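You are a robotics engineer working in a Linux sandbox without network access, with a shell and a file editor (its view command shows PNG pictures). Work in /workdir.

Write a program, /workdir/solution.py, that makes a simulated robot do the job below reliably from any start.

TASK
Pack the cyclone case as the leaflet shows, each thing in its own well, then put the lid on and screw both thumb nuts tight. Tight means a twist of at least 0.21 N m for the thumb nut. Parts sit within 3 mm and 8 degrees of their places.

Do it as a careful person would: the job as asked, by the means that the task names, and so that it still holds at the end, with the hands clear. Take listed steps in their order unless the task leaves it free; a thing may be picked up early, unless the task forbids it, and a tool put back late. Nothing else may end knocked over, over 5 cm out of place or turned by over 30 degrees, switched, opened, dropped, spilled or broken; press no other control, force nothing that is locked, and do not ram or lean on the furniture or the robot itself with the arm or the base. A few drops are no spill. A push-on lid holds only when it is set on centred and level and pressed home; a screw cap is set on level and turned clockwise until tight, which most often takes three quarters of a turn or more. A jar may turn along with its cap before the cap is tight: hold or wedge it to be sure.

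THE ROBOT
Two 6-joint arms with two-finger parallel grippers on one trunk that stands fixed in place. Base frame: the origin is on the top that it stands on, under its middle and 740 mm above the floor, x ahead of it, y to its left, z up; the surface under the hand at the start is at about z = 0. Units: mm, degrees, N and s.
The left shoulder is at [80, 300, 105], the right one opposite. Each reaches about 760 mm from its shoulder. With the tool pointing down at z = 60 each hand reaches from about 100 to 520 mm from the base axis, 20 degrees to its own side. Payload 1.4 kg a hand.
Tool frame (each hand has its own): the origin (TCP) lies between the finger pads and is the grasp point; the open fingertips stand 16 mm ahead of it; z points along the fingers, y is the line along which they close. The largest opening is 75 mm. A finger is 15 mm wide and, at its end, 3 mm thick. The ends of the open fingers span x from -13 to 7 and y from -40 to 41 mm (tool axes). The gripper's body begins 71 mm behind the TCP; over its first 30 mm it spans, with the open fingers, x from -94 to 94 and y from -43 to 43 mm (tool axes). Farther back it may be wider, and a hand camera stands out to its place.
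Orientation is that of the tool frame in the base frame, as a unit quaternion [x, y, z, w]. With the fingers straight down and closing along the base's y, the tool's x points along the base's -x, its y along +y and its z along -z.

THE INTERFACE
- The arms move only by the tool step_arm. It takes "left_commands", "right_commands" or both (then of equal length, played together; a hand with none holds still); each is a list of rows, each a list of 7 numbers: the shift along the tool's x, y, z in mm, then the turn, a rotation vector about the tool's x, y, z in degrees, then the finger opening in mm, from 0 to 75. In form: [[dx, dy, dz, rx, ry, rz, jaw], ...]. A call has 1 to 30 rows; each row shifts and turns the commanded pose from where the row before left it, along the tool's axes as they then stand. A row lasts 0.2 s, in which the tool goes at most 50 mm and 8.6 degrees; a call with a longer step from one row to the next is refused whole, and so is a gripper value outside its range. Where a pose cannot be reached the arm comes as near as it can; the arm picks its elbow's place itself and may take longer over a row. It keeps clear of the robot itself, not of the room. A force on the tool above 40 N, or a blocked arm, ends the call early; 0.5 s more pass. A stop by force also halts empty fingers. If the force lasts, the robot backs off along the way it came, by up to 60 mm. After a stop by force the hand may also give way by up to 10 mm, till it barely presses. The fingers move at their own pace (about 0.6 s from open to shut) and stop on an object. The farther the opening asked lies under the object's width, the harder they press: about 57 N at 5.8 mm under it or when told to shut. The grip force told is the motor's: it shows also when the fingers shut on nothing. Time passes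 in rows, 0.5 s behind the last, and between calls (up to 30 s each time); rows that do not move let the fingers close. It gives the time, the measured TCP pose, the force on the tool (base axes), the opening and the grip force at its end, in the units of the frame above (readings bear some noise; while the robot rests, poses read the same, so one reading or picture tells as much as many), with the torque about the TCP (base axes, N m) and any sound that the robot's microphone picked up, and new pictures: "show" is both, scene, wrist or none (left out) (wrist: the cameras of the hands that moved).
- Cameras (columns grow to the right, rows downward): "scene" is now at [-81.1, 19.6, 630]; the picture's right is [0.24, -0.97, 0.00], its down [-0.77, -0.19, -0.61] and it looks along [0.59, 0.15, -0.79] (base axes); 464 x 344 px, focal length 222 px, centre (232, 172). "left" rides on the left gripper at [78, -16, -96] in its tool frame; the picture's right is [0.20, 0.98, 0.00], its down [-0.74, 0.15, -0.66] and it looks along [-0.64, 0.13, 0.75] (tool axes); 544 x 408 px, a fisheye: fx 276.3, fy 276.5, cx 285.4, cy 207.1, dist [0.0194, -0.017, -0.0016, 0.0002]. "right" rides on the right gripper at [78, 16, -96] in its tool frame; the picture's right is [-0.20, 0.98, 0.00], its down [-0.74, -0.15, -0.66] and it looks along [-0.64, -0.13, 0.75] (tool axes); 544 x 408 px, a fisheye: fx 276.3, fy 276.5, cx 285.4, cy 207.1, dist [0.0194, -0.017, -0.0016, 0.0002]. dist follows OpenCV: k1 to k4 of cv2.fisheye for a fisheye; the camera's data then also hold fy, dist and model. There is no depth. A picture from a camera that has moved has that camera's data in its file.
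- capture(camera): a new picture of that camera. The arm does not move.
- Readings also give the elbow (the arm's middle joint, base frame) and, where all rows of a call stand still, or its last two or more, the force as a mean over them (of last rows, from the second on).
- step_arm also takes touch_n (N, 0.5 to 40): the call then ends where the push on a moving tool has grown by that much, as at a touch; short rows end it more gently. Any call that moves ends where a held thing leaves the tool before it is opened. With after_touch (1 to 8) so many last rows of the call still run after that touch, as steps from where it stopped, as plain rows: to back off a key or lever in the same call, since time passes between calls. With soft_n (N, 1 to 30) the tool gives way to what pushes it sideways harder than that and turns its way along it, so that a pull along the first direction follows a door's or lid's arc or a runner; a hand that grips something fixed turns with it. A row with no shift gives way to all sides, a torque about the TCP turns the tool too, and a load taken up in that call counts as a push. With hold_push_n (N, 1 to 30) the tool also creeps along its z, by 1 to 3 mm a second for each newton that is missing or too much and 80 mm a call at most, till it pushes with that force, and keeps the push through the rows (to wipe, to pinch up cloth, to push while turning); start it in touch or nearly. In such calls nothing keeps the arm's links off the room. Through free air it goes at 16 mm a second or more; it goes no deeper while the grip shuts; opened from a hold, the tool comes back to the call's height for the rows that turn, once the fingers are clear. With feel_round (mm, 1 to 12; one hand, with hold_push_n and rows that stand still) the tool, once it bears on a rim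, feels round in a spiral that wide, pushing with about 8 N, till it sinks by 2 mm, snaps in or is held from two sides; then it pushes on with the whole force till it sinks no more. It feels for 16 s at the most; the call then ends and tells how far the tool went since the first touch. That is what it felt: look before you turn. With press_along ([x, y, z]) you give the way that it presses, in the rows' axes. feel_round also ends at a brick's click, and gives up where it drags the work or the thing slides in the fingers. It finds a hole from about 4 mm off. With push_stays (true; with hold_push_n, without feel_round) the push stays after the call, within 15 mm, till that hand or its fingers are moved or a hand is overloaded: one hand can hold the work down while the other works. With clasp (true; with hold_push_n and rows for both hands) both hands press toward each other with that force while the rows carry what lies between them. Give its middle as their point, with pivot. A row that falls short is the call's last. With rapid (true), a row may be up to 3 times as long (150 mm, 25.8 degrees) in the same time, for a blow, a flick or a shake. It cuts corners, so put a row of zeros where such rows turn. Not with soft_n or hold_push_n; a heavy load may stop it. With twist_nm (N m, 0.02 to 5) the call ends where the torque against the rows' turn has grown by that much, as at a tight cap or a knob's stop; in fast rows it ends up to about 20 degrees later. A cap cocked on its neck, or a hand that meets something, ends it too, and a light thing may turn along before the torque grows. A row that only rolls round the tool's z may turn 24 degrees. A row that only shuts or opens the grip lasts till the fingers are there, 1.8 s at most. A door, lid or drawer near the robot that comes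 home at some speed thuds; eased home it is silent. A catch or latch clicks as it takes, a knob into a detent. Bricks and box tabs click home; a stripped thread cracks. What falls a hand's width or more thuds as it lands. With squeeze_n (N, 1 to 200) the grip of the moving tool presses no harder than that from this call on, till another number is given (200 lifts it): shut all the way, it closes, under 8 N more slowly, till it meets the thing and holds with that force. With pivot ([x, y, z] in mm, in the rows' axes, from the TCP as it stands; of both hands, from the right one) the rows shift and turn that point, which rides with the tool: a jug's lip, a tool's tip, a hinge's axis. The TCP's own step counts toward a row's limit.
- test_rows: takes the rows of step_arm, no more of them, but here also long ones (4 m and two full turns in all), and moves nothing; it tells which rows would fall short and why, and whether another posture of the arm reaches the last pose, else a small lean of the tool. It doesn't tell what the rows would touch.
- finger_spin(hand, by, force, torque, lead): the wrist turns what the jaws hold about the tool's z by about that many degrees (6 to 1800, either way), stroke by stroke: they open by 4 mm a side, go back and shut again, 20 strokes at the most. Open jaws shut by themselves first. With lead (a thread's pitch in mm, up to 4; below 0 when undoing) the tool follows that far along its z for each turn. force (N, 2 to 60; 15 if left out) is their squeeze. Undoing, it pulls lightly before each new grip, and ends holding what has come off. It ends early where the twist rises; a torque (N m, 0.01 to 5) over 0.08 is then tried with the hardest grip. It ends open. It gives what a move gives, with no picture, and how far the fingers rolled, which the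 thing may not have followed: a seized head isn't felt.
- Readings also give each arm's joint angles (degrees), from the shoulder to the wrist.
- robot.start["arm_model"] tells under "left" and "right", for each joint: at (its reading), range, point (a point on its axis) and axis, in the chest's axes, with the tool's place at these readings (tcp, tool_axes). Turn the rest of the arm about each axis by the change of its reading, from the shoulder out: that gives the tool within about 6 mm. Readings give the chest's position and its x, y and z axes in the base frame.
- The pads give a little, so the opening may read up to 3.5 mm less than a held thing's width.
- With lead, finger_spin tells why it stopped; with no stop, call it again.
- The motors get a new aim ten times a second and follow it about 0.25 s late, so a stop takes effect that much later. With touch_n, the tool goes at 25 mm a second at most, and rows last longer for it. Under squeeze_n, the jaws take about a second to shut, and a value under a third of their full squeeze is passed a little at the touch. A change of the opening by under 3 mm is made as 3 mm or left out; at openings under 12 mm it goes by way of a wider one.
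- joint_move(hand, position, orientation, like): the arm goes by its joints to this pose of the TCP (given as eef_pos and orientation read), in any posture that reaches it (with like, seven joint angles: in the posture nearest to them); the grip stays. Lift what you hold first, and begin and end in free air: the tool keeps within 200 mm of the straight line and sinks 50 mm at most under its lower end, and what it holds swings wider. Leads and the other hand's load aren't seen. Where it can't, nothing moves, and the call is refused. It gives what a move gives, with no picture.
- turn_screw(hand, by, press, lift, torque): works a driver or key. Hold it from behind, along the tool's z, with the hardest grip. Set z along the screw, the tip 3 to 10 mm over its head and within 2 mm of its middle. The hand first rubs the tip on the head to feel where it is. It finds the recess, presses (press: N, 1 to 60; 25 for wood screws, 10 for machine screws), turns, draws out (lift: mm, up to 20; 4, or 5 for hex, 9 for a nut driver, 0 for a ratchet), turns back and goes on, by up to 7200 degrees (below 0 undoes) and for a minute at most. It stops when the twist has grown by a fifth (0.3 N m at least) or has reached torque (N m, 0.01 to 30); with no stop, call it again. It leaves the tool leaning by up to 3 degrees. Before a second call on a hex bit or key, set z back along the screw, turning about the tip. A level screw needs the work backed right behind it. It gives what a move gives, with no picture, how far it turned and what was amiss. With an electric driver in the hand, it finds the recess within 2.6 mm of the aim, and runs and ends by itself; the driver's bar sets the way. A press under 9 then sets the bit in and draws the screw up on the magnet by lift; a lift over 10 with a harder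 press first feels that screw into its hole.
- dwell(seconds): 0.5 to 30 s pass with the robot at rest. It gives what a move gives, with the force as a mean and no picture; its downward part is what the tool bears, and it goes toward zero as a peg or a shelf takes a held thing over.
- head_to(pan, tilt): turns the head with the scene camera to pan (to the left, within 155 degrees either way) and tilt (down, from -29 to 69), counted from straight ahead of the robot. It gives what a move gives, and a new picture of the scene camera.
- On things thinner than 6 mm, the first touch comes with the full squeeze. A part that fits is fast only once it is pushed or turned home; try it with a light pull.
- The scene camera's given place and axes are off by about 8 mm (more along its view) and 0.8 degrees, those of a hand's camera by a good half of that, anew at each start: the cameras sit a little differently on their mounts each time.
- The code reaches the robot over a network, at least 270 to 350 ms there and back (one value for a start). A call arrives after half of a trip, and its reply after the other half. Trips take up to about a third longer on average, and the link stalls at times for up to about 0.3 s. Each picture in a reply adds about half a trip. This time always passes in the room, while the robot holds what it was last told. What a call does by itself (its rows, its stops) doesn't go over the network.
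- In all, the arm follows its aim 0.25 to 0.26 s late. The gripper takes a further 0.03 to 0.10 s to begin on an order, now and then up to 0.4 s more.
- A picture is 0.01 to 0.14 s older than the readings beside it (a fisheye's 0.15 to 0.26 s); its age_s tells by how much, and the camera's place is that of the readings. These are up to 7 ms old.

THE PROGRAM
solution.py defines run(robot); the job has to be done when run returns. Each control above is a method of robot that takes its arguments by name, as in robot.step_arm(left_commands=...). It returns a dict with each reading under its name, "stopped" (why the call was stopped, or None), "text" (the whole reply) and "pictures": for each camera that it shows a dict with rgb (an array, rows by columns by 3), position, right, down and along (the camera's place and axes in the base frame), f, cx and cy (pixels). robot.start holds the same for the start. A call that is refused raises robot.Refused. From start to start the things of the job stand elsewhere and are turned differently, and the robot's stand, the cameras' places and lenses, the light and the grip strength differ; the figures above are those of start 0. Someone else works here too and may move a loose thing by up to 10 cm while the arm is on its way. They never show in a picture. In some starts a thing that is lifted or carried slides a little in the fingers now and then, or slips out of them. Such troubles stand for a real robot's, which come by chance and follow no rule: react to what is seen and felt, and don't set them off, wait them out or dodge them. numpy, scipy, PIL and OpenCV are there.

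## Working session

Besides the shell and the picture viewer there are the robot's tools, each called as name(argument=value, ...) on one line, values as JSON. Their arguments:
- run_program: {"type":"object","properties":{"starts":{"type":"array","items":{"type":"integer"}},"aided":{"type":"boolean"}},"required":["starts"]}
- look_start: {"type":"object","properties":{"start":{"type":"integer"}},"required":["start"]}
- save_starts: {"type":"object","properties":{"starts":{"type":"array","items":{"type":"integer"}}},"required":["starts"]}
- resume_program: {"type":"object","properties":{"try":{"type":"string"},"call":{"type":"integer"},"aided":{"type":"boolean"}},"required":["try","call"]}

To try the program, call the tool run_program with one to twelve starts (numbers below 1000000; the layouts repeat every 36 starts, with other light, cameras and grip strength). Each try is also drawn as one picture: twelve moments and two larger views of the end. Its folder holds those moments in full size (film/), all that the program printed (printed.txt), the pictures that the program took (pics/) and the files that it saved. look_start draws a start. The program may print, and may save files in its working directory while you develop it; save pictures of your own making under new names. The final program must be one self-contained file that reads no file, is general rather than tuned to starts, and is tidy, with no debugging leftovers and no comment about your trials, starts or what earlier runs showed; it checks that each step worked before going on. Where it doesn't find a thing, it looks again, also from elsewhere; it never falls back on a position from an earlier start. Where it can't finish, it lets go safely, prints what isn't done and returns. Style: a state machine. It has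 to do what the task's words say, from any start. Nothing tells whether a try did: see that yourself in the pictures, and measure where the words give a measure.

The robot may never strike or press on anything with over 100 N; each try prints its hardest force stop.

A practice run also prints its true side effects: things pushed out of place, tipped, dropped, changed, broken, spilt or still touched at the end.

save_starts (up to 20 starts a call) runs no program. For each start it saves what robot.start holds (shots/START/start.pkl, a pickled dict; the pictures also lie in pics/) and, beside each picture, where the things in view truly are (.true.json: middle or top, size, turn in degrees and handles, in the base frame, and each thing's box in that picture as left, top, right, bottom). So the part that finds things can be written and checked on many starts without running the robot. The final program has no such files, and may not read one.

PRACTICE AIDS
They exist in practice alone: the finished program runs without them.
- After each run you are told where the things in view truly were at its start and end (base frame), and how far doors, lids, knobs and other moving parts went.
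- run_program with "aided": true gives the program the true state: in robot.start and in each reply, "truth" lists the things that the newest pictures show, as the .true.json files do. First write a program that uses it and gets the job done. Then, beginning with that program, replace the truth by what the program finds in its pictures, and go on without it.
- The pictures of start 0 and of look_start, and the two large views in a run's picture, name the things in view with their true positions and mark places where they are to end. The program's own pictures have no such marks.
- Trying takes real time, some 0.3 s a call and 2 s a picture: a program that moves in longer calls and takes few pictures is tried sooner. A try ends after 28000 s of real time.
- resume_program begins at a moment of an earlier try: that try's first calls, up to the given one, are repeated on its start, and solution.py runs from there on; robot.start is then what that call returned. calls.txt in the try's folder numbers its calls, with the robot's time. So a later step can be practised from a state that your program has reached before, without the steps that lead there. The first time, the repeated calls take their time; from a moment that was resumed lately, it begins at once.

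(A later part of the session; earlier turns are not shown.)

```bash
cd /workdir && cat src/e_job.py
```

```text
# ---------------------------------------------------------------- the job

THINGS = [kind for kind in KINDS if kind not in ("case", "leaflet")]
TABLE_SPOTS = np.stack(np.meshgrid(np.arange(-480, 461, 40), np.arange(-220, 221, 40), 25), -1).reshape(-1, 3)
MAX_STATES, MAX_SETBACKS, MAX_ROUNDS, MAX_LOOKS = 500, 7, 3, 60
TWIST, MAX_TURN = 0.35, 4500


class Setback(Exception):
    """A move didn't come off."""


class Job:
    """The state machine: each state is a method that returns the next one, or None at the end."""

    def __init__(self, robot):
        self.robot, self.world = robot, World(robot.start)
        self.arms = {hand: Arm(robot, self.world, hand) for hand in HANDS}
        self.arm, self.plan, self.station = self.arms["left"], None, None
        self.packed, self.turned, self.inspected = {}, Counter(), False
        self.setbacks, self.eyes = Counter(), []
        self.unseen, self.round, self.watcher = np.ones(len(TABLE_SPOTS), bool), 0, None
        self.state = self.find_case

    def run(self):
        for _ in range(MAX_STATES):
            self.step()
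            if not self.state:
                return
        self.finish()

    def step(self):
        try:
            self.state = self.state()
        except (Setback, self.robot.Refused) as setback:
            print(f"{self.state.__name__}: {setback}")
            self.setbacks[self.plan and self.plan.body] += 1
            self.state = self.recover

    # ---- what is known

    def held(self):
        return next((b for b in self.world.bodies if b.status == "held"), None)

    def missing(self):
        """The kinds of which too few have been seen twice."""
        return [kind for kind in ["case", *THINGS]
                if sum(b.sightings > 1 for b in self.world.present(kind)) < KINDS[kind].count]

    def seated(self, body, seat):
        """Whether a body sits in a seat."""
        if body.kind != seat.kind or body.status != "loose":
            return False
        pose, period = inv(seat_pose(self.world, seat)) @ body.pose(), KINDS[body.kind].period
        off = apply(pose, body.shape.middle[None])[0] - body.shape.middle
        return (norm(off[:2]) < 4 and -12 < off[2] < 5 and between(pose[:3, 2], Z) < 10
                and (not period or abs(wrap(heading(pose[:3, 0]), period)) < 10))

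    def take_stock(self):
        """Notes what sits in which seat, and forgets surplus things that were hardly seen."""
        world = self.world
        for seat in SEATS:
            body = next((b for b in world.present() if self.seated(b, seat)), None)
            if body and seat not in self.packed and seat.kind != "nut":
                world.pack(body, shift(seat.x, seat.y, seat.z))
                self.packed[seat] = body
        for kind in THINGS:
            ranked = sorted(world.present(kind), key=lambda b: (b.status == "loose", -b.sightings))
            for body in ranked[KINDS[kind].count:] if kind not in self.missing() else ():
                if body.sightings < 3 or body.sightings < ranked[KINDS[kind].count - 1].sightings / 2:
                    body.status = "lost"

    def open_seats(self):
        """The empty seats of the first step that isn't done."""
        return next(filter(None, ([seat for seat in step if seat not in self.packed] for step in STEPS)), [])

    # ---- moves

    def use(self, hand):
        """Parks the other arm."""
        other, self.watcher = self.arms[HANDS[hand == "left"]], None
        if norm(other.angles() - PARK[other.hand]) > 20:
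            self.travel(other, PARK[other.hand])
        self.arm = self.arms[hand]
        return self.arm

    def travel(self, arm, q):
        """Takes an arm through the air to joint angles."""
        path = Room(self.world, arm.hand, parked=False).route(arm.angles(), q, arm.reading("width"))
        if path is None:
            raise Setback("no clear way")
        if not arm.follow(path):
            raise Setback(arm.reply["stopped"] or "out of reach")

    def move(self, *goals, **options):
        """Moves the hand along straight lines through poses; a move that falls short is tried once more."""
        if not self.arm.straight(*goals, **options) and (self.arm.reply["stopped"] or not self.arm.straight(goals[-1], **options)):
            raise Setback(self.arm.reply["stopped"] or "out of reach")

    def reach(self, goal, tolerance, tries=2, **options):
        """Brings a frame on the tool to a pose; tells whether it is within a tolerance."""
        for _ in range(tries):
            self.move(goal, **options)
            if norm(self.arm.miss(goal, options.get("tip", EYE))[3:] * (1, 1, 0.5)) < tolerance:
                return True
        return False

    def withdraw(self):
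        """Lifts the hand from its station to the standoff."""
        start = self.arm.pose()
        self.move(shift(z=self.station.rise) @ start, shift(*self.station.lift) @ start, step=25)

    def look(self, kinds=()):
        """Takes a picture with the working hand, and looks in it for what is missing."""
        missing = self.missing()
        lost = [b.kind for b in self.world.bodies if b.status == "lost" and b in self.setbacks]
        view = self.arm.look(list(dict.fromkeys([*kinds, *missing])), [k for k in missing if k in lost or self.round > 1])
        self.mark_seen(view)
        if self.watcher:
            self.watcher.look()
        return view

    def mark_seen(self, view):
        spots = apply(self.world.case.pose(), TABLE_SPOTS)
        eye, local = place(view.camera), apply(inv(view.camera), spots)
        pixels, depth = view.lens.pixels(local), front(self.world.render(self.arm.hand)[2])[0]
        self.unseen &= ~(view.lens.inside(pixels, 45) & (norm(local) < np.minimum(370, depth[view.lens.index(pixels)[1]] + 25))
                         & (between(eye - spots, Z) < 55))

    def go_look(self, target, hands=HANDS, distances=(260, 330, 400), shun=()):
        """Brings a hand's camera over a point; tells whether one could get there."""
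        for hand in sorted(hands, key=lambda h: norm(BASE[h] - target) - 80 * (h == self.arm.hand)):
            room = Room(self.world, hand)
            for distance in distances:
                for q in viewpoints(room, target, distance, self.arms[hand].angles(), shun)[:40:13]:
                    arm = self.use(hand)
                    path = Room(self.world, hand, parked=False).route(arm.angles(), q, 75)
                    if path is not None:
                        arm.jaw = 75
                        if not arm.follow(path):
                            raise Setback(arm.reply["stopped"] or "out of reach")
                        return True
        return False

    # ---- states: finding things

    def find_case(self):
        world, pictures = self.world, self.robot.start["pictures"]
        for hand in HANDS:
            world.observe(hand, pictures[hand])
        picture = pictures["scene"]
        for pan, tilt in ((0, 55), (25, 50), (-25, 50), (10, 40), (55, 45), (-55, 45), (10, 60)):
            view = world.observe("scene", picture, ["case"])
            if world.present("case"):
                world.find_leaflet("scene", view)
                return self.calibrate
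            picture = self.robot.head_to(pan=pan, tilt=tilt)["pictures"]["scene"]
        return None

    def calibrate(self):
        """Each hand's camera looks at the case, which tells the errors of its arm."""
        for hand, side in zip(HANDS, (-1, 1)):
            eyes = []
            for x, y, distance in ((0, 0, 330), (70 * side, -70, 260)):
                if self.go_look(apply(self.world.case.pose(), np.array([[x, y, 20.0]]))[0], [hand], distance + np.arange(0, 200, 50), eyes):
                    view = self.look() if eyes else self.arm.look()
                    eyes.append(place(view.camera))
        return self.survey

    def survey(self):
        """Looks at doubtful things and unseen parts of the table till nothing is missing."""
        world = self.world
        self.take_stock()
        missing = self.missing()
        if not missing:
            world.floor, self.eyes, self.round = 0.0, [], 0
            return self.choose
        if self.round >= MAX_ROUNDS or len(self.eyes) >= MAX_LOOKS:
            return self.finish
        spots = apply(world.case.pose(), TABLE_SPOTS)
        doubtful = [b for b in world.present(*missing) if b.sightings < 2]
        if doubtful:
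            target = min((b.middle() for b in doubtful), key=lambda p: norm(p - place(self.arm.pose())))
        elif self.unseen.any():
            hints = [b.middle() for b in world.bodies if b.status == "lost" and b.kind in missing and b.sightings > 1]
            near = np.min([norm(spots - hint) for hint in hints], 0) / 60 if hints else norm(spots - place(self.arm.pose())) / 500
            crowd = (norm(spots[:, None] - spots[self.unseen]) < 130).sum(1)
            target = spots[np.argmax(self.unseen * crowd * np.exp(-near))]
        else:
            self.unseen[:], self.round = True, self.round + 1
            return self.survey
        self.unseen &= norm(spots - target) > 50
        if self.go_look(target, shun=[eye for eye in self.eyes if norm((eye - target)[:2]) < 250]):
            self.eyes.append(place(self.look().camera))
        for body in doubtful:
            if body.sightings < 2 and norm(body.middle() - target) < 30:
                body.status = "lost"
        return self.survey

    def choose(self):
        """Plans the next move of the leaflet's first step that isn't done."""
        self.take_stock()
        if self.missing():
            self.unseen[:] = True
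            return self.survey
        seats = self.open_seats()
        if not self.inspected and (not seats or seats[0] not in WELLS):
            return self.inspect
        if not seats:
            return self.finish
        bodies = [b for b in self.world.present(*(seat.kind for seat in seats))
                  if b.status == "loose" and self.setbacks[b] < MAX_SETBACKS]
        started = [(b, seat) for b in bodies for seat in seats if self.seated(b, seat)]
        self.plan = plan_screwing(self.world, *started[0]) if started else plan_step(self.world, bodies, seats, self.setbacks)
        if self.plan:
            return self.approach
        for body in bodies:
            self.setbacks[body] += 2
            if self.go_look(body.middle(), shun=[place(self.world.camera[self.arm.hand].pose())]):
                self.look(THINGS)
        return self.choose if bodies else self.finish

    def inspect(self):
        """Looks into the case from two sides, and takes back what doesn't show in its well."""
        world, evidence = self.world, np.zeros((len(self.packed), 2))
        for x in pm(60):
            if self.go_look(apply(world.case.pose(), np.array([[x, 0, 50.0]]))[0]):
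                view = self.look()
                depth = front(world.render(self.arm.hand)[2])[0]
                empty = depth, np.full(len(depth), PAINT["foam"])
                evidence += [view.match(body.shape, body.pose(), empty, 3) for body in self.packed.values()]
        gone = [seat for seat, (gain, area) in zip(self.packed, evidence) if gain < -0.3 * area - 100 and world.present("case")]
        for seat in gone:
            world.unpack(self.packed.pop(seat))
        self.inspected = not gone
        return self.choose

    # ---- states: picking

    def approach(self):
        """Goes to the standoff over a thing, and then lower, as long as the pictures show it where it was."""
        body, station = self.plan.body, self.plan.pick
        world, self.station = self.world, station
        planned, arm = body.pose(), self.use(station.hand)
        arm.jaw = station.opening
        self.travel(arm, leaning(world, arm.hand, shift(*station.lift) @ station.pose @ station.hold)[0])
        for height in (min(station.rise, 30), 0):
            self.look()
            pose = body.pose() @ inv(planned) @ station.pose
            moved = untwist(inv(station.pose) @ pose)
            others = Room(world, arm.hand, [body])
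            tool = pose @ station.hold
            if (body.status != "loose" or self.missing() or norm(moved[3:]) > 8 or norm(moved[:3]) > 8
                    or min(others.fingers(tool, station.opening), others.rest(inverse(arm.hand, tool)[None])[0]) < 0.3):
                if not height:
                    self.reach(shift(*station.lift) @ station.pose @ station.hold, 10, 1)
                return self.choose
            if not (body.fit and body.fit.good) and self.setbacks[body] < 2:
                raise Setback(f"the {body.kind} doesn't show clearly")
            if not self.reach(shift(z=height) @ tool, 4 if height else 2) and norm(arm.miss(shift(z=height) @ tool)[3:]) > 6:
                raise Setback(f"the hand didn't get to the {body.kind}")
        if norm(untwist(inv(pose) @ body.pose())[:3]) > 10 and not body.round:
            body.lay(pose, ASKEW / 2)
        return self.screw if self.plan.stroke else self.grip

    def shut(self):
        """Shuts the fingers on the thing, and checks by their opening that they have it."""
        arm, kind = self.arm, self.plan.body.kind
        arm.set_jaw(0, squeeze_n=KINDS[kind].squeeze)
        self.gripped = arm.reading("width")
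        if min(abs(self.gripped + 1.5 - hold[2]) for hold in KINDS[kind].holds) > 5:
            arm.set_jaw(self.station.opening)
            raise Setback(f"the fingers shut to {self.gripped} mm on the {kind}")

    def grip(self):
        arm, body = self.arm, self.plan.body
        self.shut()
        self.world.grasp(arm.hand, body)
        arm.weigh(4.0 if body.kind == "lid" else 1.5)
        return self.lift

    def check_grip(self):
        if self.arm.reading("width") < self.gripped - 5:
            raise Setback(f"the {self.plan.body.kind} has slipped out")

    def lift(self):
        self.withdraw()
        self.check_grip()
        self.look()
        return self.carry

    # ---- states: putting

    def carry(self):
        """Takes the held thing to the standoff over its seat or, where its grip doesn't suit that, over the table."""
        arm, plan, world = self.arm, self.plan, self.world
        body, hold = plan.body, inv(plan.body.pose()) @ arm.pose()
        holds = Holds(hold[None], np.array([self.gripped + 1.5]), np.zeros(1))
        goals = [(plan.seat, seat_pose(world, plan.seat))] if plan.seat and world.present("case") else []
        goals += [(None, plan.goal)] * (plan.goal is not None)
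        goals += [(None, shift(*spot) @ turn(2, yaw)) for spot in free_spots(world, body)
                  for yaw in range(0, KINDS[body.kind].period or 1, 30)]
        for seat, goal in goals:
            self.station = stations(world, arm.hand, body, goal, holds, seat)[0]
            if self.station:
                self.plan = plan._replace(seat=seat, goal=None if seat else goal)
                self.spin = inv(goal) @ self.station.pose
                self.travel(arm, leaning(world, arm.hand, shift(*self.station.lift) @ self.station.pose @ hold)[0])
                self.check_grip()
                self.look()
                if (norm(untwist(inv(hold) @ inv(body.pose()) @ arm.pose())[:3]) > 6
                        or seat and not (world.present("case") and norm(place(seat_pose(world, seat) - goal)) < 12)):
                    return self.carry
                return self.set_down if not seat else self.watch if seat.kind == "lid" else self.fit
        raise Setback(f"no place for the {body.kind}")

    def watch(self):
        """The lid hides the case from its own hand's camera, so the other hand comes to look from the side."""
        other, middle = self.arms[HANDS[self.arm.hand == "left"]], place(self.world.case.pose())
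        target = middle + 90 * unit((BASE[other.hand] - middle) * (1, 1, 0))
        room = Room(self.world, other.hand, parked=False)
        for distance in (280, 340, 400):
            for q in viewpoints(room, target, distance, other.angles(), slant=60)[:40:13]:
                if room.route(other.angles(), q, 75) is not None:
                    other.jaw = 75
                    self.travel(other, q)
                    self.watcher = other
                    self.look()
                    return self.fit
        return self.fit

    def aim(self, height):
        """The pose of the held thing over its goal, with its foot at a height."""
        seat = self.plan.seat
        return (seat_pose(self.world, seat._replace(z=0)) if seat else self.plan.goal) @ shift(z=height) @ self.spin

    def load(self):
        """The options that make a move steer the held thing."""
        return {"tip": inv(self.arm.pose()) @ self.plan.body.pose(), "spin": 0.1 if self.plan.body.round else 1.0}

    def lower(self, height, tolerance, tries=1, **options):
        self.reach(self.aim(height), tolerance, tries, **self.load(), **options)
        self.check_grip()

    def stir(self, height):
        """Rubs the held thing round its seat, turning it a little to and fro."""
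        goal = self.aim(height)
        ring = [goal @ shift(2.5 * np.cos(a), 2.5 * np.sin(a)) @ turn(2, 1.2 * np.sin(1.5 * a)) for a in np.arange(12) * np.pi / 3]
        self.move(*ring, goal, step=2.5, free=False, **self.load())
        self.check_grip()

    def foot(self):
        """Where the held thing's foot is, from the middle of its seat on the table's level."""
        return place(inv(seat_pose(self.world, self.plan.seat._replace(z=0))) @ self.plan.body.pose())

    def fit(self):
        """Lines the thing up over its seat, and lowers it gently till it sinks in."""
        body, seat, arm = self.plan.body, self.plan.seat, self.arm
        for attempt in range(6):
            self.lower(seat.mouth + 7, 1)
            self.look()
            if norm(self.foot()[:2]) > 1.2:
                self.lower(seat.mouth + 5, 1.2, 2)
            self.lower(seat.mouth - 12, 1, free=False, step=10)
            if self.foot()[2] > seat.mouth - 4 and attempt % 3 == 2:
                arm.rows(STILL, hold_push_n=4, feel_round=5, press_along=(-arm.pose()[2, :3]).tolist())
                self.check_grip()
            if self.foot()[2] < seat.mouth - 4:
                return self.release if seat.kind == "nut" else self.sink
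            self.world.touch(body, self.world.case, seat.mouth)
        raise Setback(f"the {body.kind} doesn't go into its seat")

    def sink(self):
        """Takes the thing down to its seat; the lid has to get past the foam's edge."""
        seat = self.plan.seat
        lid = seat.kind == "lid"
        self.lower(seat.z + 1 - 3 * lid, 1, free=False, step=10)
        for depth in (0, 4, 8, None):
            if lid:
                self.look()
            if self.foot()[2] < seat.z + (2.2 if lid else 5):
                return self.release
            if depth is not None:
                self.stir(seat.z - depth)
        if lid:
            raise Setback("the lid doesn't go down")
        return self.release

    def set_down(self):
        self.lower(12, 2)
        self.lower(-1, 1, free=False, step=6)
        return self.release

    def release(self):
        """Lets go, lifts the hand and looks at how the thing has come to rest."""
        arm, body, seat = self.arm, self.plan.body, self.plan.seat
        arm.set_jaw(self.station.opening)
        if seat:
            pose = seat_pose(self.world, seat) @ self.spin
            body.lay(pose, ASKEW)
            body.put(self.world.case, pose @ shift(z=12), pose, SEATED)
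        else:
            body.lay(shift(*place(body.pose())[:2]) @ turn(2, heading(body.pose()[:3, 0])))
        self.world.state.blur(self.world.case.slot, NUDGE)
        arm.weigh(0)
        self.withdraw()
        self.look()
        if seat and not self.seated(body, seat):
            raise Setback(f"the {body.kind} doesn't sit in its seat")
        return self.choose

    # ---- states: screwing

    def wound(self):
        """The clockwise angle of the hand about the stud, from its station."""
        middle = np.mean(self.plan.stroke)
        pose = inv(self.station.pose) @ self.arm.pose() @ inv(self.station.hold)
        return middle + wrap(-heading(pose[:3, 0]) - middle)

    def arc(self, angle, depth=0.0):
        """Poses that turn the hand about the stud to an angle, some mm below its station."""
        start, station = self.wound(), self.station
        offset = (place(seat_pose(self.world, self.plan.seat)) - place(station.pose)) * (1, 1, 0) - depth * Z
        return shift(*offset) @ station.pose @ turn(2, -np.linspace(start, angle, 2 + int(abs(angle - start) / 12))[1:]) @ station.hold

    def stroke(self, **options):
        """Turns the nut on by one stroke; gives the angle, and whether the twist has ended it."""
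        arm, (first, last) = self.arm, self.plan.stroke
        self.move(*self.arc(first))
        self.shut()
        start = self.wound()
        arm.straight(*self.arc(last, 3), free=False, twist_nm=TWIST, **options)
        stopped, angle = arm.reply["stopped"], self.wound() - start
        arm.set_jaw(self.station.opening)
        self.turned[self.plan.body] += max(angle, 10)
        if stopped and "twist" not in stopped:
            raise Setback(stopped)
        return angle, bool(stopped)

    def screw(self):
        if self.turned[self.plan.body] > MAX_TURN:
            self.turned[self.plan.body] = MAX_TURN / 2
            raise Setback("the nut doesn't get tight")
        return self.tighten if self.stroke()[1] else self.screw

    def tighten(self):
        """The nut is tight if a slow stroke meets the full twist at once, and it then shows down on the lid."""
        body, seat, world = self.plan.body, self.plan.seat, self.world
        angle, stopped = self.stroke(swing=2.5)
        if not stopped or angle > 20:
            return self.screw
        self.move(*self.arc(0))
        home = shift(seat.x, seat.y, TRAY + LID)
        body.put(world.case, world.case.pose() @ home, world.case.pose() @ home, SEATED)
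        self.withdraw()
        self.look()
        if not self.seated(body, seat._replace(z=TRAY + LID - 1)):
            raise Setback("the nut isn't down on the lid")
        world.pack(body, home)
        self.packed[seat] = body
        return self.choose

    # ---- states: troubles and the end

    def recover(self):
        """After a setback: lifts the hand, and puts down what it holds or looks for what it has lost."""
        arm, body = self.arm, self.held()
        if sum(self.setbacks.values()) > 5 * MAX_SETBACKS or body and self.setbacks[body] > MAX_SETBACKS + 2:
            return self.finish
        arm.rows(STILL)
        if body and arm.reading("width") < self.gripped - 5:
            body.lay(body.pose())
            body.status, body = "lost", None
            arm.weigh(0)
        low = apply(body.pose(), body.shape.box)[:, 2].min() if body else place(arm.pose())[2] - 25
        if low < 85:
            arm.straight(shift(z=95 - low) @ arm.pose())
        if not body:
            arm.set_jaw(75)
            self.look()
            return self.choose
        self.look()
        if self.setbacks[body] > 1:
            self.plan = self.plan._replace(seat=None, goal=None)
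        return self.carry

    def finish(self):
        """Lets go of anything held on what lies under it, takes the hands clear, and tells what isn't done."""
        for arm in self.arms.values():
            try:
                self.travel(arm, PARK[arm.hand])
            except Setback as setback:
                print(f"The {arm.hand} arm stays where it is: {setback}")
        undone = [seat.kind for seat in SEATS if seat not in self.packed]
        print("Not done: " + ", ".join(undone) if undone else "The case is packed and closed.")


def run(robot):
    Job(robot).run()
```

```bash
cd /workdir && cat src/d_move.py src/d_plan.py
```

```text
# ---------------------------------------------------------------- room to move

FAR = 30.0


def cloud(shape, count):
    """Corners and surface samples of a shape."""
    corners = np.vstack([s.points[::1 + len(s.points) // 20] for s in shape.solids if s.bulky])
    return np.vstack([corners, shape.skin(count)[0]])


CLOUDS = {kind: cloud(shape, 60 + int(shape.radius)) for kind, shape in SHAPES.items()}
CLOUDS["lid"] = np.vstack([CLOUDS["lid"], *(np.linspace(a, b, 20) for a, b in SHAPES["lid"].solids[0].ends if a[2] + b[2] < 1)])
FINGER_CLOUDS = [cloud(Shape(*finger.solids[:2]), 200) for finger in FINGERS]
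HAND_CLOUD = {hand: np.vstack([cloud(GRIPPER, 220), cloud(STALK[hand], 110)]) for hand in HANDS}
LINK_CLOUDS = [cloud(UPPER_ARM, 40), cloud(FOREARM, 90), cloud(WRIST_BLOCK, 60)]


class Room:
    """How clear one arm, and what it holds, stays of everything else."""

    def __init__(self, world, hand, without=(), extra=(), parked=True):
        self.hand, self.floor, tool, other = hand, world.floor, world.tool[hand], HANDS[hand == "left"]
        self.parts = [(LEAFLET_BULK if b.kind == "leaflet" else SHAPES[b.kind], b.pose())
                      for b in world.present() if b not in without and b.parent is not tool]
        self.parts += [(POLE, EYE), (FOOT, shift(*BASE[other][:2])), *extra]
        self.foot = [(FOOT, shift(*BASE[hand][:2]))]
        self.other_arm = world.arm_parts(other, parked)
        self.loads = [apply(inv(tool.pose()) @ b.pose(), CLOUDS[b.kind]) for b in world.present() if b.parent is tool]

    @staticmethod
    def gaps(points, parts):
        """For each row of points, the least distance to the parts, FAR at most."""
        flat = points.reshape(-1, 3)
        x, y, z = np.float32(flat.T)
        gap = np.full(len(flat), FAR)
        for shape, pose in parts:
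            corners = apply(pose, shape.box)
            low, high = corners.min(0) - FAR, corners.max(0) + FAR
            i = np.flatnonzero((z < high[2]) & (x > low[0]) & (x < high[0]) & (y > low[1]) & (y < high[1]))
            if len(i):
                gap[i] = np.minimum(gap[i], shape.distance(apply(inv(pose), flat[i])))
        return gap.reshape(points.shape[:-1]).min(-1)

    def around(self, points):
        return np.minimum(self.gaps(points, self.parts + self.foot), points[..., 2].min(-1) + 2 - self.floor)

    def fingers(self, tools, opening):
        return self.around(np.concatenate([apply(tools @ shift(y=side * opening / 2), c) for c, side in zip(FINGER_CLOUDS, (-1, 1))], -2))

    def rest(self, q):
        """Clearance of all but the fingers; links farther from the fingertips need more."""
        *frames, tools = links(self.hand, q)
        hand = apply(tools, HAND_CLOUD[self.hand])
        arm = np.concatenate([apply(f, c) for f, c in zip(frames, LINK_CLOUDS)], -2)
        return np.min([self.around(hand) - 2, self.gaps(arm, self.parts) - 8,
                       self.gaps(np.concatenate([hand, arm], -2), self.other_arm) - 5,
                       self.gaps(apply(inv(frames[0]), hand), [(UPPER_ARM, EYE)]) + 10], 0)

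    def clearance(self, q, opening):
        tools = forward(self.hand, q)
        return np.min([self.rest(q), self.fingers(tools, opening), *(self.around(apply(tools, load)) for load in self.loads)], 0)

    def route(self, start, goal, opening):
        """Joint angles along a clear way through the air, or None."""
        ends = self.clearance(np.array([start, goal]), opening)
        tucked = [np.array([[q[0], shoulder, elbow, 80, 0, q[5]] for q in (start, goal)])
                  for shoulder, elbow in ((20, -35), (0, -15), (-20, 5), (-10, -35), (-35, -5), (-45, 15), (-35, -40))]
        lifted = [np.array([start, goal]) - (0, shoulder, elbow, 0, 0, 0) for shoulder, elbow in ((6, 3), (14, 4), (24, -6), (24, 10))]
        ways = [[start, goal]] + [[start, *via[pick], goal] for via in lifted + tucked for pick in ([0], [1], [0, 1])]
        ways += [[start, up[0], *via, up[1], goal] for up in lifted[1:3] for via in tucked]
        ways.sort(key=lambda w: norm(np.diff(w, axis=0)).sum())
        ways += [[start, *(lifted[1] + RANDOM.normal(0, (12, 14, 14, 25, 20, 30), (2, 6))), goal] for _ in range(150)]
        best, most = None, -6.0
        for way in ways:
            if len(way) > 2 and slack(np.array(way[1:-1])).min() < 1:
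                continue
            path = resample(self.hand, np.array(way), 22, 8)
            spots = place(forward(self.hand, path))
            wanted = np.minimum(18, np.minimum(*(end + 0.15 * norm(spots - spots[k]) for end, k in zip(ends - 1, (0, -1)))))
            gap = self.clearance(path, opening)
            spare = np.min(gap - wanted)
            if spare >= 0:
                return path
            if spare > most and gap.min() > min(*ends, 6) - 1:
                best, most = path, spare
        return best


def resample(hand, way, step, swing):
    """Joint angles along straight joint moves, at most so many mm and degrees of the tool apart."""
    dense = np.vstack([np.linspace(a, b, 8, endpoint=False) for a, b in zip(way, way[1:])] + [way[-1]])
    tools = forward(hand, dense)
    moves = untwist(inv(tools[:-1]) @ tools[1:])
    run = np.r_[0, np.cumsum(np.maximum(norm(moves[:, 3:]) / step, norm(moves[:, :3]) / swing) + 1e-9)]
    at = np.linspace(0, run[-1], int(np.ceil(run[-1])) + 1)
    return np.stack([np.interp(at, run, joint) for joint in dense.T], -1)


def line(start, goal, count=8):
    """Poses along a straight move."""
    share = np.linspace(0, 1, count + 1)[:, None]
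    return start @ twist(share * untwist(inv(start) @ goal))


def viewpoints(room, target, distance, now, shun=(), slant=0):
    """Joint angles from which the hand's camera sees a point at about some slant from above, the best first."""
    bearing, tilt, roll = (a.ravel() for a in np.meshgrid(np.arange(0, 360, 20), np.arange(8, 70, 10), np.arange(0, 360, 20)))
    sight = shift(*target) @ turn(2, bearing) @ turn(1, 180 - tilt) @ shift(z=-distance)
    q = inverse(room.hand, sight @ turn(2, roll) @ turn(0, -14) @ inv(MOUNT[room.hand]))
    cost = abs(tilt - slant) + 0.04 * norm(q - now) + slant * (1 + (sight @ turn(2, roll))[:, 2, 1]) / 6
    for eye in shun:
        cost += np.maximum(0, 35 - between(place(sight) - target, eye - target)) * 2
    i = np.flatnonzero(slack(q) > 4)
    i = i[np.argsort(cost[i])][:150]
    return q[i[room.clearance(q[i], 75) > 18]] if len(i) else q[i]


# ---------------------------------------------------------------- moving
# A joint trails its command by an offset, by its play in the way it last went, and by the load.

PLAY = np.array([0.2, 0.65, 0.55, 0.38, 0.42, 0.38])
STIFFNESS = np.radians(np.radians([80e3, 80e3, 80e3, 10e3, 10e3, 10e3]))
SCATTER = np.array([0.15, 0.15, 0.15, 0.8, 0.8, 0.8])
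CREEP = 0.25
STILL = np.zeros((1, 6))


class Arm:
    """Drives one arm to true poses, and learns how it trails its commands."""

    def __init__(self, robot, world, hand):
        self.robot, self.world, self.hand = robot, world, hand
        self.joints, self.tool = world.joints[hand], world.tool[hand]
        self.reply, self.jaw = robot.start, 75.0
        self.lag = Filter()
        self.offset, self.play, self.load = (self.lag.new_slot() for _ in range(3))
        self.lag.x[self.play] = PLAY
        self.lag.blur(self.play, PLAY / 4)
        self.command = Frame(self.lag, None, tool_of(self.reply, hand), SCATTER / 3)

    def pose(self):
        return self.tool.pose()

    def angles(self):
        return self.joints.angles()

    def reading(self, name):
        return np.array(self.reply[f"{self.hand}_{name}"])

    def take(self, reply, lost=False):
        """Notes a reply; lost tells that the robot has changed the commanded pose by itself."""
        self.reply = reply
        self.world.read(reply)
        if lost or reply["stopped"] or "out of reach" in reply["text"]:
            pose = tool_of(reply, self.hand)
            exact = "commanded pose is now the measured one" in reply["text"] + str(reply["stopped"])
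            self.command.put(None, pose, pose, SCATTER * (1 if exact else 8))
            return False
        return True

    def rows(self, rows, **options):
        """Plays rows of turns and shifts; tells whether they ran to their end."""
        for row in rows:
            self.command.offset = self.command.offset @ twist(row)
        rows = [[*map(float, row[3:]), *map(float, row[:3]), float(self.jaw)] for row in rows]
        return self.take(self.robot.step_arm(**{self.hand + "_commands": rows}, **options), "hold_push_n" in options)

    def weigh(self, sigma):
        """Forgets the load; it may now be about so many newtons."""
        self.lag.fade(self.load, 0.0, np.r_[np.zeros(5), sigma])

    def trailing(self, q, way):
        """How the joints' lags depend on the unknowns of the lag filter."""
        pose, slope = slopes(self.hand, q)
        load = np.zeros((6, 6))
        load[:, 5] = pose[2, :3] @ slope[3:] / STIFFNESS
        return np.hstack([np.eye(6), np.diag(way), load, np.zeros((6, 6))])

    def follow(self, path, step=40.0, swing=6.5, free=True, **options):
        """Goes through true joint angles; tells whether it got to their end.  Free is without contact."""
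        before, command = self.joints.read, self.command.pose()
        aims, mark = [np.nan_to_num(inverse(self.hand, command))], before
        if norm(aims[0] - before) > 25:
            aims = [before]
        margin = np.sqrt(self.lag.cov[self.command.slot, self.command.slot][0, 0])
        for q in resample(self.hand, path, step, swing)[1:] - (self.angles() - before):
            mark = np.clip(mark, q - CREEP, q + CREEP)
            way = (q - mark) / CREEP
            aims.append(np.clip(q + self.trailing(q, way) @ self.lag.x, LOW + margin, HIGH - margin))
        aims = np.vstack([resample(self.hand, np.array(pair), 44, 7.6)[1:] for pair in zip(aims, aims[1:])])
        poses = np.concatenate([command[None], forward(self.hand, aims)])
        rows = untwist(inv(poses[:-1]) @ poses[1:])
        if not all(self.rows(part, **options) for part in np.array_split(rows, (len(rows) + 29) // 30)):
            return False
        self.lag.fade(self.offset, np.exp(-norm(self.joints.read - before) / 150), PLAY / 2)
        if free:
            self.learn(way)
        return True

    def learn(self, way):
        lag = self.trailing(self.joints.read, way)
        pose, slope = slopes(self.hand, self.joints.read + lag @ self.lag.x)
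        rows = slope @ lag - np.linalg.solve(adjoint(pose), self.command.screws())
        noise = np.hstack([np.diag(SCATTER), slope * PLAY * (0.9 - 0.6 * abs(way))])
        self.lag.measure(rows, untwist(inv(pose) @ self.command.pose()), noise)

    def steer(self, goals, tip, spin):
        """Joint angles that bring a frame on the tool as near as they can to one pose after another."""
        tip = inv(self.joints.pose()) @ self.pose() @ tip
        error, weight = self.angles() - self.joints.read, np.array([1.0, 1.0, spin, 2.0, 2.0, 1.0])
        path = [self.angles()]
        for goal in goals:
            q = path[-1]
            for _ in range(3):
                pose, slope = slopes(self.hand, q, tip)
                system = np.vstack([slope * weight[:, None], 0.3 * np.eye(6)])
                miss = np.r_[untwist(inv(pose) @ goal) * weight, np.zeros(6)]
                q = q + lsq_linear(system, miss, (LOW + 0.7 + error - q, HIGH - 0.7 + error - q), "bvls").x
            path.append(q)

    def straight(self, *goals, tip=EYE, spin=1.0, step=20.0, **options):
        """Moves a frame on the tool along straight lines through poses."""
        starts = (self.pose() @ tip, *goals)
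        poses = np.concatenate([line(a, b, 1 + int(norm(place(b) - place(a)) / 12))[1:] for a, b in zip(starts, goals)])
        return self.follow(self.steer(poses, tip, spin), step, **options)

    def miss(self, goal, tip=EYE):
        """Turn and shift, in base axes, from a frame on the tool to a goal."""
        pose = self.pose() @ tip
        return (untwist(inv(pose) @ goal).reshape(2, 3) @ pose[:3, :3].T).ravel()

    def set_jaw(self, opening, **options):
        self.jaw = opening
        self.rows(STILL, **options)

    def look(self, kinds=(), fallen=()):
        self.rows(STILL, show="wrist")
        return self.world.observe(self.hand, self.reply["pictures"][self.hand], kinds, fallen)


# ---------------------------------------------------------------- planning

# A station is a way for a hand to be at a thing: the thing's pose, the tool's pose in the thing's frame,
# the opening of the fingers, how far the hand can rise straight, and the shift to its standoff.
Station = namedtuple("Station", "cost hand pose hold opening rise lift")
# A plan is a pick and where it leads: to a seat or, without one, to a pose on the table.
# For a nut on its stud it has a stroke instead: the clockwise angles from the pick between which the hand turns.
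Plan = namedtuple("Plan", "cost body pick seat goal stroke", defaults=[None])
Holds = namedtuple("Holds", "pose width pitch")
# Flat things that lie awkwardly far away are gripped askew, and the shutting fingers turn or tip them by these angles.
MISFITS = [(0, 0), *((skew, 0) for skew in (-15, 15, -30, 30, -42, 42)), *((0, tip) for tip in (-20, 20, -32, 32)),
           *((skew, tip) for skew in pm(25) for tip in pm(25))]


def holds_of(kind):
    """The ways to hold a kind; with a positive pitch the fingers point away from the camera."""
    flips = (0, 180) if KINDS[kind].period == 360 else (0,)
    pitches = (*range(-70, 0, 10), 0, 5, 10, *range(15, 71, 5))
    table = [(shift(x, 0, z) @ turn(2, flip) @ turn(1, 180 - pitch) @ shift(z=-PAD), width, pitch)
             for x, z, width in KINDS[kind].holds for flip in flips for pitch in pitches]
    return Holds(*map(np.array, zip(*table)))


def seat_pose(world, seat):
    return world.case.pose() @ shift(seat.x, seat.y, seat.z)


def reachable(world, hand, tools):
    """Joint angles for tool poses, and how far their readings stay from the limits."""
    q = inverse(hand, tools)
    return q, slack(q - world.state.x[world.joints[hand].slot])


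def leaning(world, hand, tools):
    """The same, but the tool leans outward where the wrist can't bend far enough."""
    limit = HIGH[3] - 3 + world.state.x[world.joints[hand].slot][3]
    for _ in range(4):
        q = np.nan_to_num(inverse(hand, tools))
        about = shift(*np.moveaxis(place(tools), -1, 0)) @ turn(2, q[..., 0])
        tools = about @ turn(1, -0.7 * np.clip(q[..., 3] - limit, 0, 15)) @ inv(about) @ tools
    return reachable(world, hand, tools)


def stations(world, hand, body, pose, holds, seat=None, picking=False, without=()):
    """For each hold on a body at a pose: the best station of a hand, or None."""
    spins = np.arange(0, 360, KINDS[body.kind].period or 10)
    misfits = np.array(MISFITS[:1 if body.round or not picking else 7 if body.kind == "lid" else None])
    misfit, spin, hold = (a.ravel() for a in np.meshgrid(np.arange(len(misfits)), spins, np.arange(len(holds.pose))))
    poses = pose @ turn(2, spin)
    level = abs((poses @ holds.pose[hold])[:, 2, 1]) < 0.15
    about, (skew, tip) = shift(*place(holds.pose[hold] @ shift(z=PAD)).T), misfits[misfit].T
    halfway, poses = (poses @ about @ turn(2, share * skew) @ turn(0, share * tip) @ inv(about) for share in (0.5, 1))
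    tools = shift(z=3.0 * (pose[2, 2] < 0.5)) @ poses @ holds.pose[hold]
    q, spare = reachable(world, hand, tools)
    i = np.flatnonzero((spare > 1.5) & level & (tools[:, 2, 2] < -0.3))

    needed = seat.mouth - seat.z + 10 if seat else 12
    up = max(95 - apply(pose, body.shape.box)[:, 2].min(), needed + 60 * (body.kind == "lid" and seat is not None), needed + 20)
    back = unit((BASE[hand] - place(pose)) * (1, 1, 0))
    rises = np.array([r for r in (70, 45, 30) if up > r > needed] + [needed])
    lifts = np.array([back * b + Z * (up - less) for b, less in ((0, 0), (20, 0), (40, 10), (70, 20))[:2 if seat else 4]])
    risen = reachable(world, hand, shift(z=rises)[:, None] @ tools[i])[1] > 1
    stood = leaning(world, hand, shift(*lifts.T)[:, None] @ tools[i])[1] > 1
    good = stood.any(0) & risen[-1]
    i, rise, lift = i[good], rises[risen.argmax(0)][good], lifts[stood.argmax(0)][good]
    best = [None] * len(holds.pose)
    if not len(i):
        return best
    tools, q, hold, halfway, poses, skew = tools[i], q[i], hold[i], halfway[i], poses[i], np.hypot(skew, 1.2 * tip)[i]

    bare = Room(world, hand, (body, *without))
    room = Room(world, hand, (body, *without), [(body.shape, pose)] * picking)
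    openings = np.minimum(holds.width[hold] + skew * 0.8 + np.array([8, 14, 22] if picking else [8])[:, None], 75)
    fingers = np.array([room.fingers(shift(z=4.0 * (not picking)) @ tools, opening) for opening in openings])
    opening = openings[fingers.argmax(0), np.arange(len(i))]
    clear = np.minimum(fingers.max(0), room.rest(q))
    k = np.flatnonzero((clear > 0) & ((skew > 0) | (not picking and not seat)))
    for swept in (halfway, poses) if len(k) else ():
        clear[k] = np.minimum(clear[k], bare.gaps(apply(swept[k], CLOUDS[body.kind]), bare.parts + bare.foot))
    k = np.flatnonzero((clear > 0) & (norm(lift[:, :2]) > 0) & (rise < 70) & (not seat))
    for share in (0.4, 1.0) if len(k) else ():
        way = shift(*(lift[k] * share + Z * rise[k, None] * (1 - share)).T)
        clear[k] = np.min([clear[k], room.fingers(way @ tools[k], opening[k]),
                           np.nan_to_num(room.rest(leaning(world, hand, way @ tools[k])[0]), nan=-1),
                           bare.around(apply(way @ poses[k], CLOUDS[body.kind]))], 0)

    pitch = holds.pitch[hold]
    cost = 30 / (np.clip(clear, 0, 12) + 0.5) + np.maximum(0, 8 - spare[i]) / 2 + np.maximum(0, 45 - rise) / 15
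    cost += np.maximum(0, -35 - q[:, 2]) / 5 + skew / 4 + abs(pitch) / 15 + abs(place(holds.pose[hold] @ shift(z=PAD))[:, 0]) / 12
    if seat:
        cost += np.maximum(0, pitch - 30) / 3 + np.maximum(0, -pitch) / 6
    for k in np.argsort(-cost):
        if clear[k] > 1:
            best[hold[k]] = Station(cost[k], hand, poses[k], inv(poses[k]) @ tools[k], opening[k], rise[k], lift[k])
    return best


def either_hand(world, *args, **options):
    """The stations of both hands, and their costs."""
    found = [s for hand in HANDS for s in stations(world, hand, *args, **options)]
    return found, np.array([s.cost if s else np.inf for s in found])


def free_spots(world, body, shun=(), count=7):
    """Roomy places on the table, between the arms' feet and the big things, which are known to stand on it."""
    known = np.vstack([apply(b.pose(), b.shape.box)[:, :2] for b in world.present("case", "lid", "leaflet") if b.status != "held"]
                      + [BASE[hand][:2] for hand in HANDS])
    spots = np.stack(np.meshgrid(np.arange(80, 600, 20), np.arange(-500, 561, 20), 10), -1).reshape(-1, 3)
    planes = ConvexHull(known).equations
    spots = spots[((spots[:, :2] @ planes[:, :2].T + planes[:, 2]).max(1) < 0) & (apply(inv(world.case.pose()), spots)[:, 1] < 130)]
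    room = Room(world, "left", [body])
    gap = np.min([shape.distance(apply(inv(pose), spots)) for shape, pose in room.parts + room.foot], 0) - body.shape.high[1]
    reach = np.array([norm((spots - BASE[hand])[:, :2]) for hand in HANDS])
    merit = np.minimum(gap, 75) - np.maximum(0, reach.max(0) - 440) / 5 - np.maximum(0, 200 - reach.min(0)) / 2
    merit[np.any([gap < 14, *(norm(spots - point) < 150 for point in shun)], 0)] = -np.inf
    chosen = []
    while len(chosen) < count and np.isfinite(merit.max()):
        chosen.append(spots[merit.argmax()] * (1, 1, 0))
        merit[norm(spots - spots[merit.argmax()]) < 70] = -np.inf
    return chosen


def plan_relay(world, body, picks, first, last, shun=()):
    """The cheapest plan that sets a body on the table; first and last are the costs of its holds now and at its seat."""
    holds = holds_of(body.kind)
    useful = np.flatnonzero(np.isfinite(np.minimum(first, last)).reshape(2, -1).any(0))
    both, holds = np.r_[useful, useful + len(holds.pose)], Holds(*(column[useful] for column in holds))
    best = Plan(np.inf, body, None, None, None)
    for spot in free_spots(world, body, shun):
        for yaw in range(0, KINDS[body.kind].period or 1, 30):
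            pose = shift(*spot) @ turn(2, yaw)
            middle = either_hand(world, body, pose, holds)[1]
            k = np.argmin(first[both] + middle)
            cost = first[both][k] + middle[k] + min(np.min(middle + last[both]), 80) + 6
            if cost < best.cost:
                best = Plan(cost, body, picks[both[k]], None, pose)
        if best.cost < first.min() + min(last.min(), 80) + 22:
            break
    return best


def plan_step(world, bodies, seats, doubt):
    """The next move toward filling one of the seats, or None; doubt makes the choice of a grip vary."""
    plans, relays = [Plan(np.inf, None, None, None, None)], []
    for body in bodies:
        holds = holds_of(body.kind)
        picks, first = either_hand(world, body, body.pose(), holds, picking=True)
        first += RANDOM.uniform(0, 5 * doubt[body], len(first)) + 5 * doubt[body]
        for seat in seats if np.isfinite(first.min()) else ():
            if seat.kind == body.kind:
                last = either_hand(world, body, seat_pose(world, seat), holds, seat)[1]
                k = np.argmin(first + last)
                plans.append(Plan(first[k] + last[k], body, picks[k], seat, None))
                relays.append((first.min() + last.min() + 14, body, picks, first, last))
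    if relays:
        bound, *relay = min(relays, key=lambda r: r[0])
        if bound < min(plan.cost for plan in plans):
            plans.append(plan_relay(world, *relay))
    best = min(plans, key=lambda plan: plan.cost)
    return best if np.isfinite(best.cost) else plan_clearing(world, bodies, seats)


def plan_screwing(world, body, seat):
    """The hand and hold that give a nut on its stud the longest stroke, or None."""
    holds, angles, plans = holds_of("nut"), np.arange(-230, 231, 10), []
    holds = Holds(*(column[abs(holds.pitch) <= 30] for column in holds))
    for pick in filter(None, either_hand(world, body, seat_pose(world, seat) @ shift(z=-4), holds, picking=True)[0]):
        tools, room = pick.pose @ turn(2, -angles) @ pick.hold, Room(world, pick.hand, [body])
        q, spare = reachable(world, pick.hand, tools)
        free = (spare > 3) & (np.minimum(room.rest(np.nan_to_num(q)), room.fingers(tools, pick.opening)) > 3)
        first = angles[~free & (angles < 0)].max(initial=angles[0]) + 10
        last = min(angles[~free & (angles > 0)].min(initial=angles[-1]) - 10, first + 190)
        if last - first >= 40:
            plans.append(Plan(pick.cost + 3000 / (last - first), body, pick, seat, None, (first, last)))
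    return min(plans, key=lambda plan: plan.cost, default=None)


def plan_clearing(world, bodies, seats):
    """A move that takes away a thing which keeps the hands from a body or a seat, or None."""
    loose = [b for b in world.present() if b.status == "loose" and b.kind not in ("case", "leaflet", "lid")]
    jobs = [(body, body.pose(), {"picking": True}) for body in bodies]
    jobs += [(body, seat_pose(world, seat), {"seat": seat}) for seat in seats for body in bodies if body.kind == seat.kind]
    for body, pose, options in jobs:
        def possible(without):
            return np.isfinite(either_hand(world, body, pose, holds_of(body.kind), without=without, **options)[1].min())

        near = sorted((b for b in loose if b is not body), key=lambda b: norm(b.middle() - place(pose)))[:5]
        if possible([]) or not possible(near):
            continue
        for other in sorted(near, key=lambda b: not possible([b])):
            picks, first = either_hand(world, other, other.pose(), holds_of(other.kind), picking=True)
            plan = plan_relay(world, other, picks, first, np.ones(len(first)), [place(pose)]) if np.isfinite(first.min()) else None
            if plan and np.isfinite(plan.cost):
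                return plan
    return None
```

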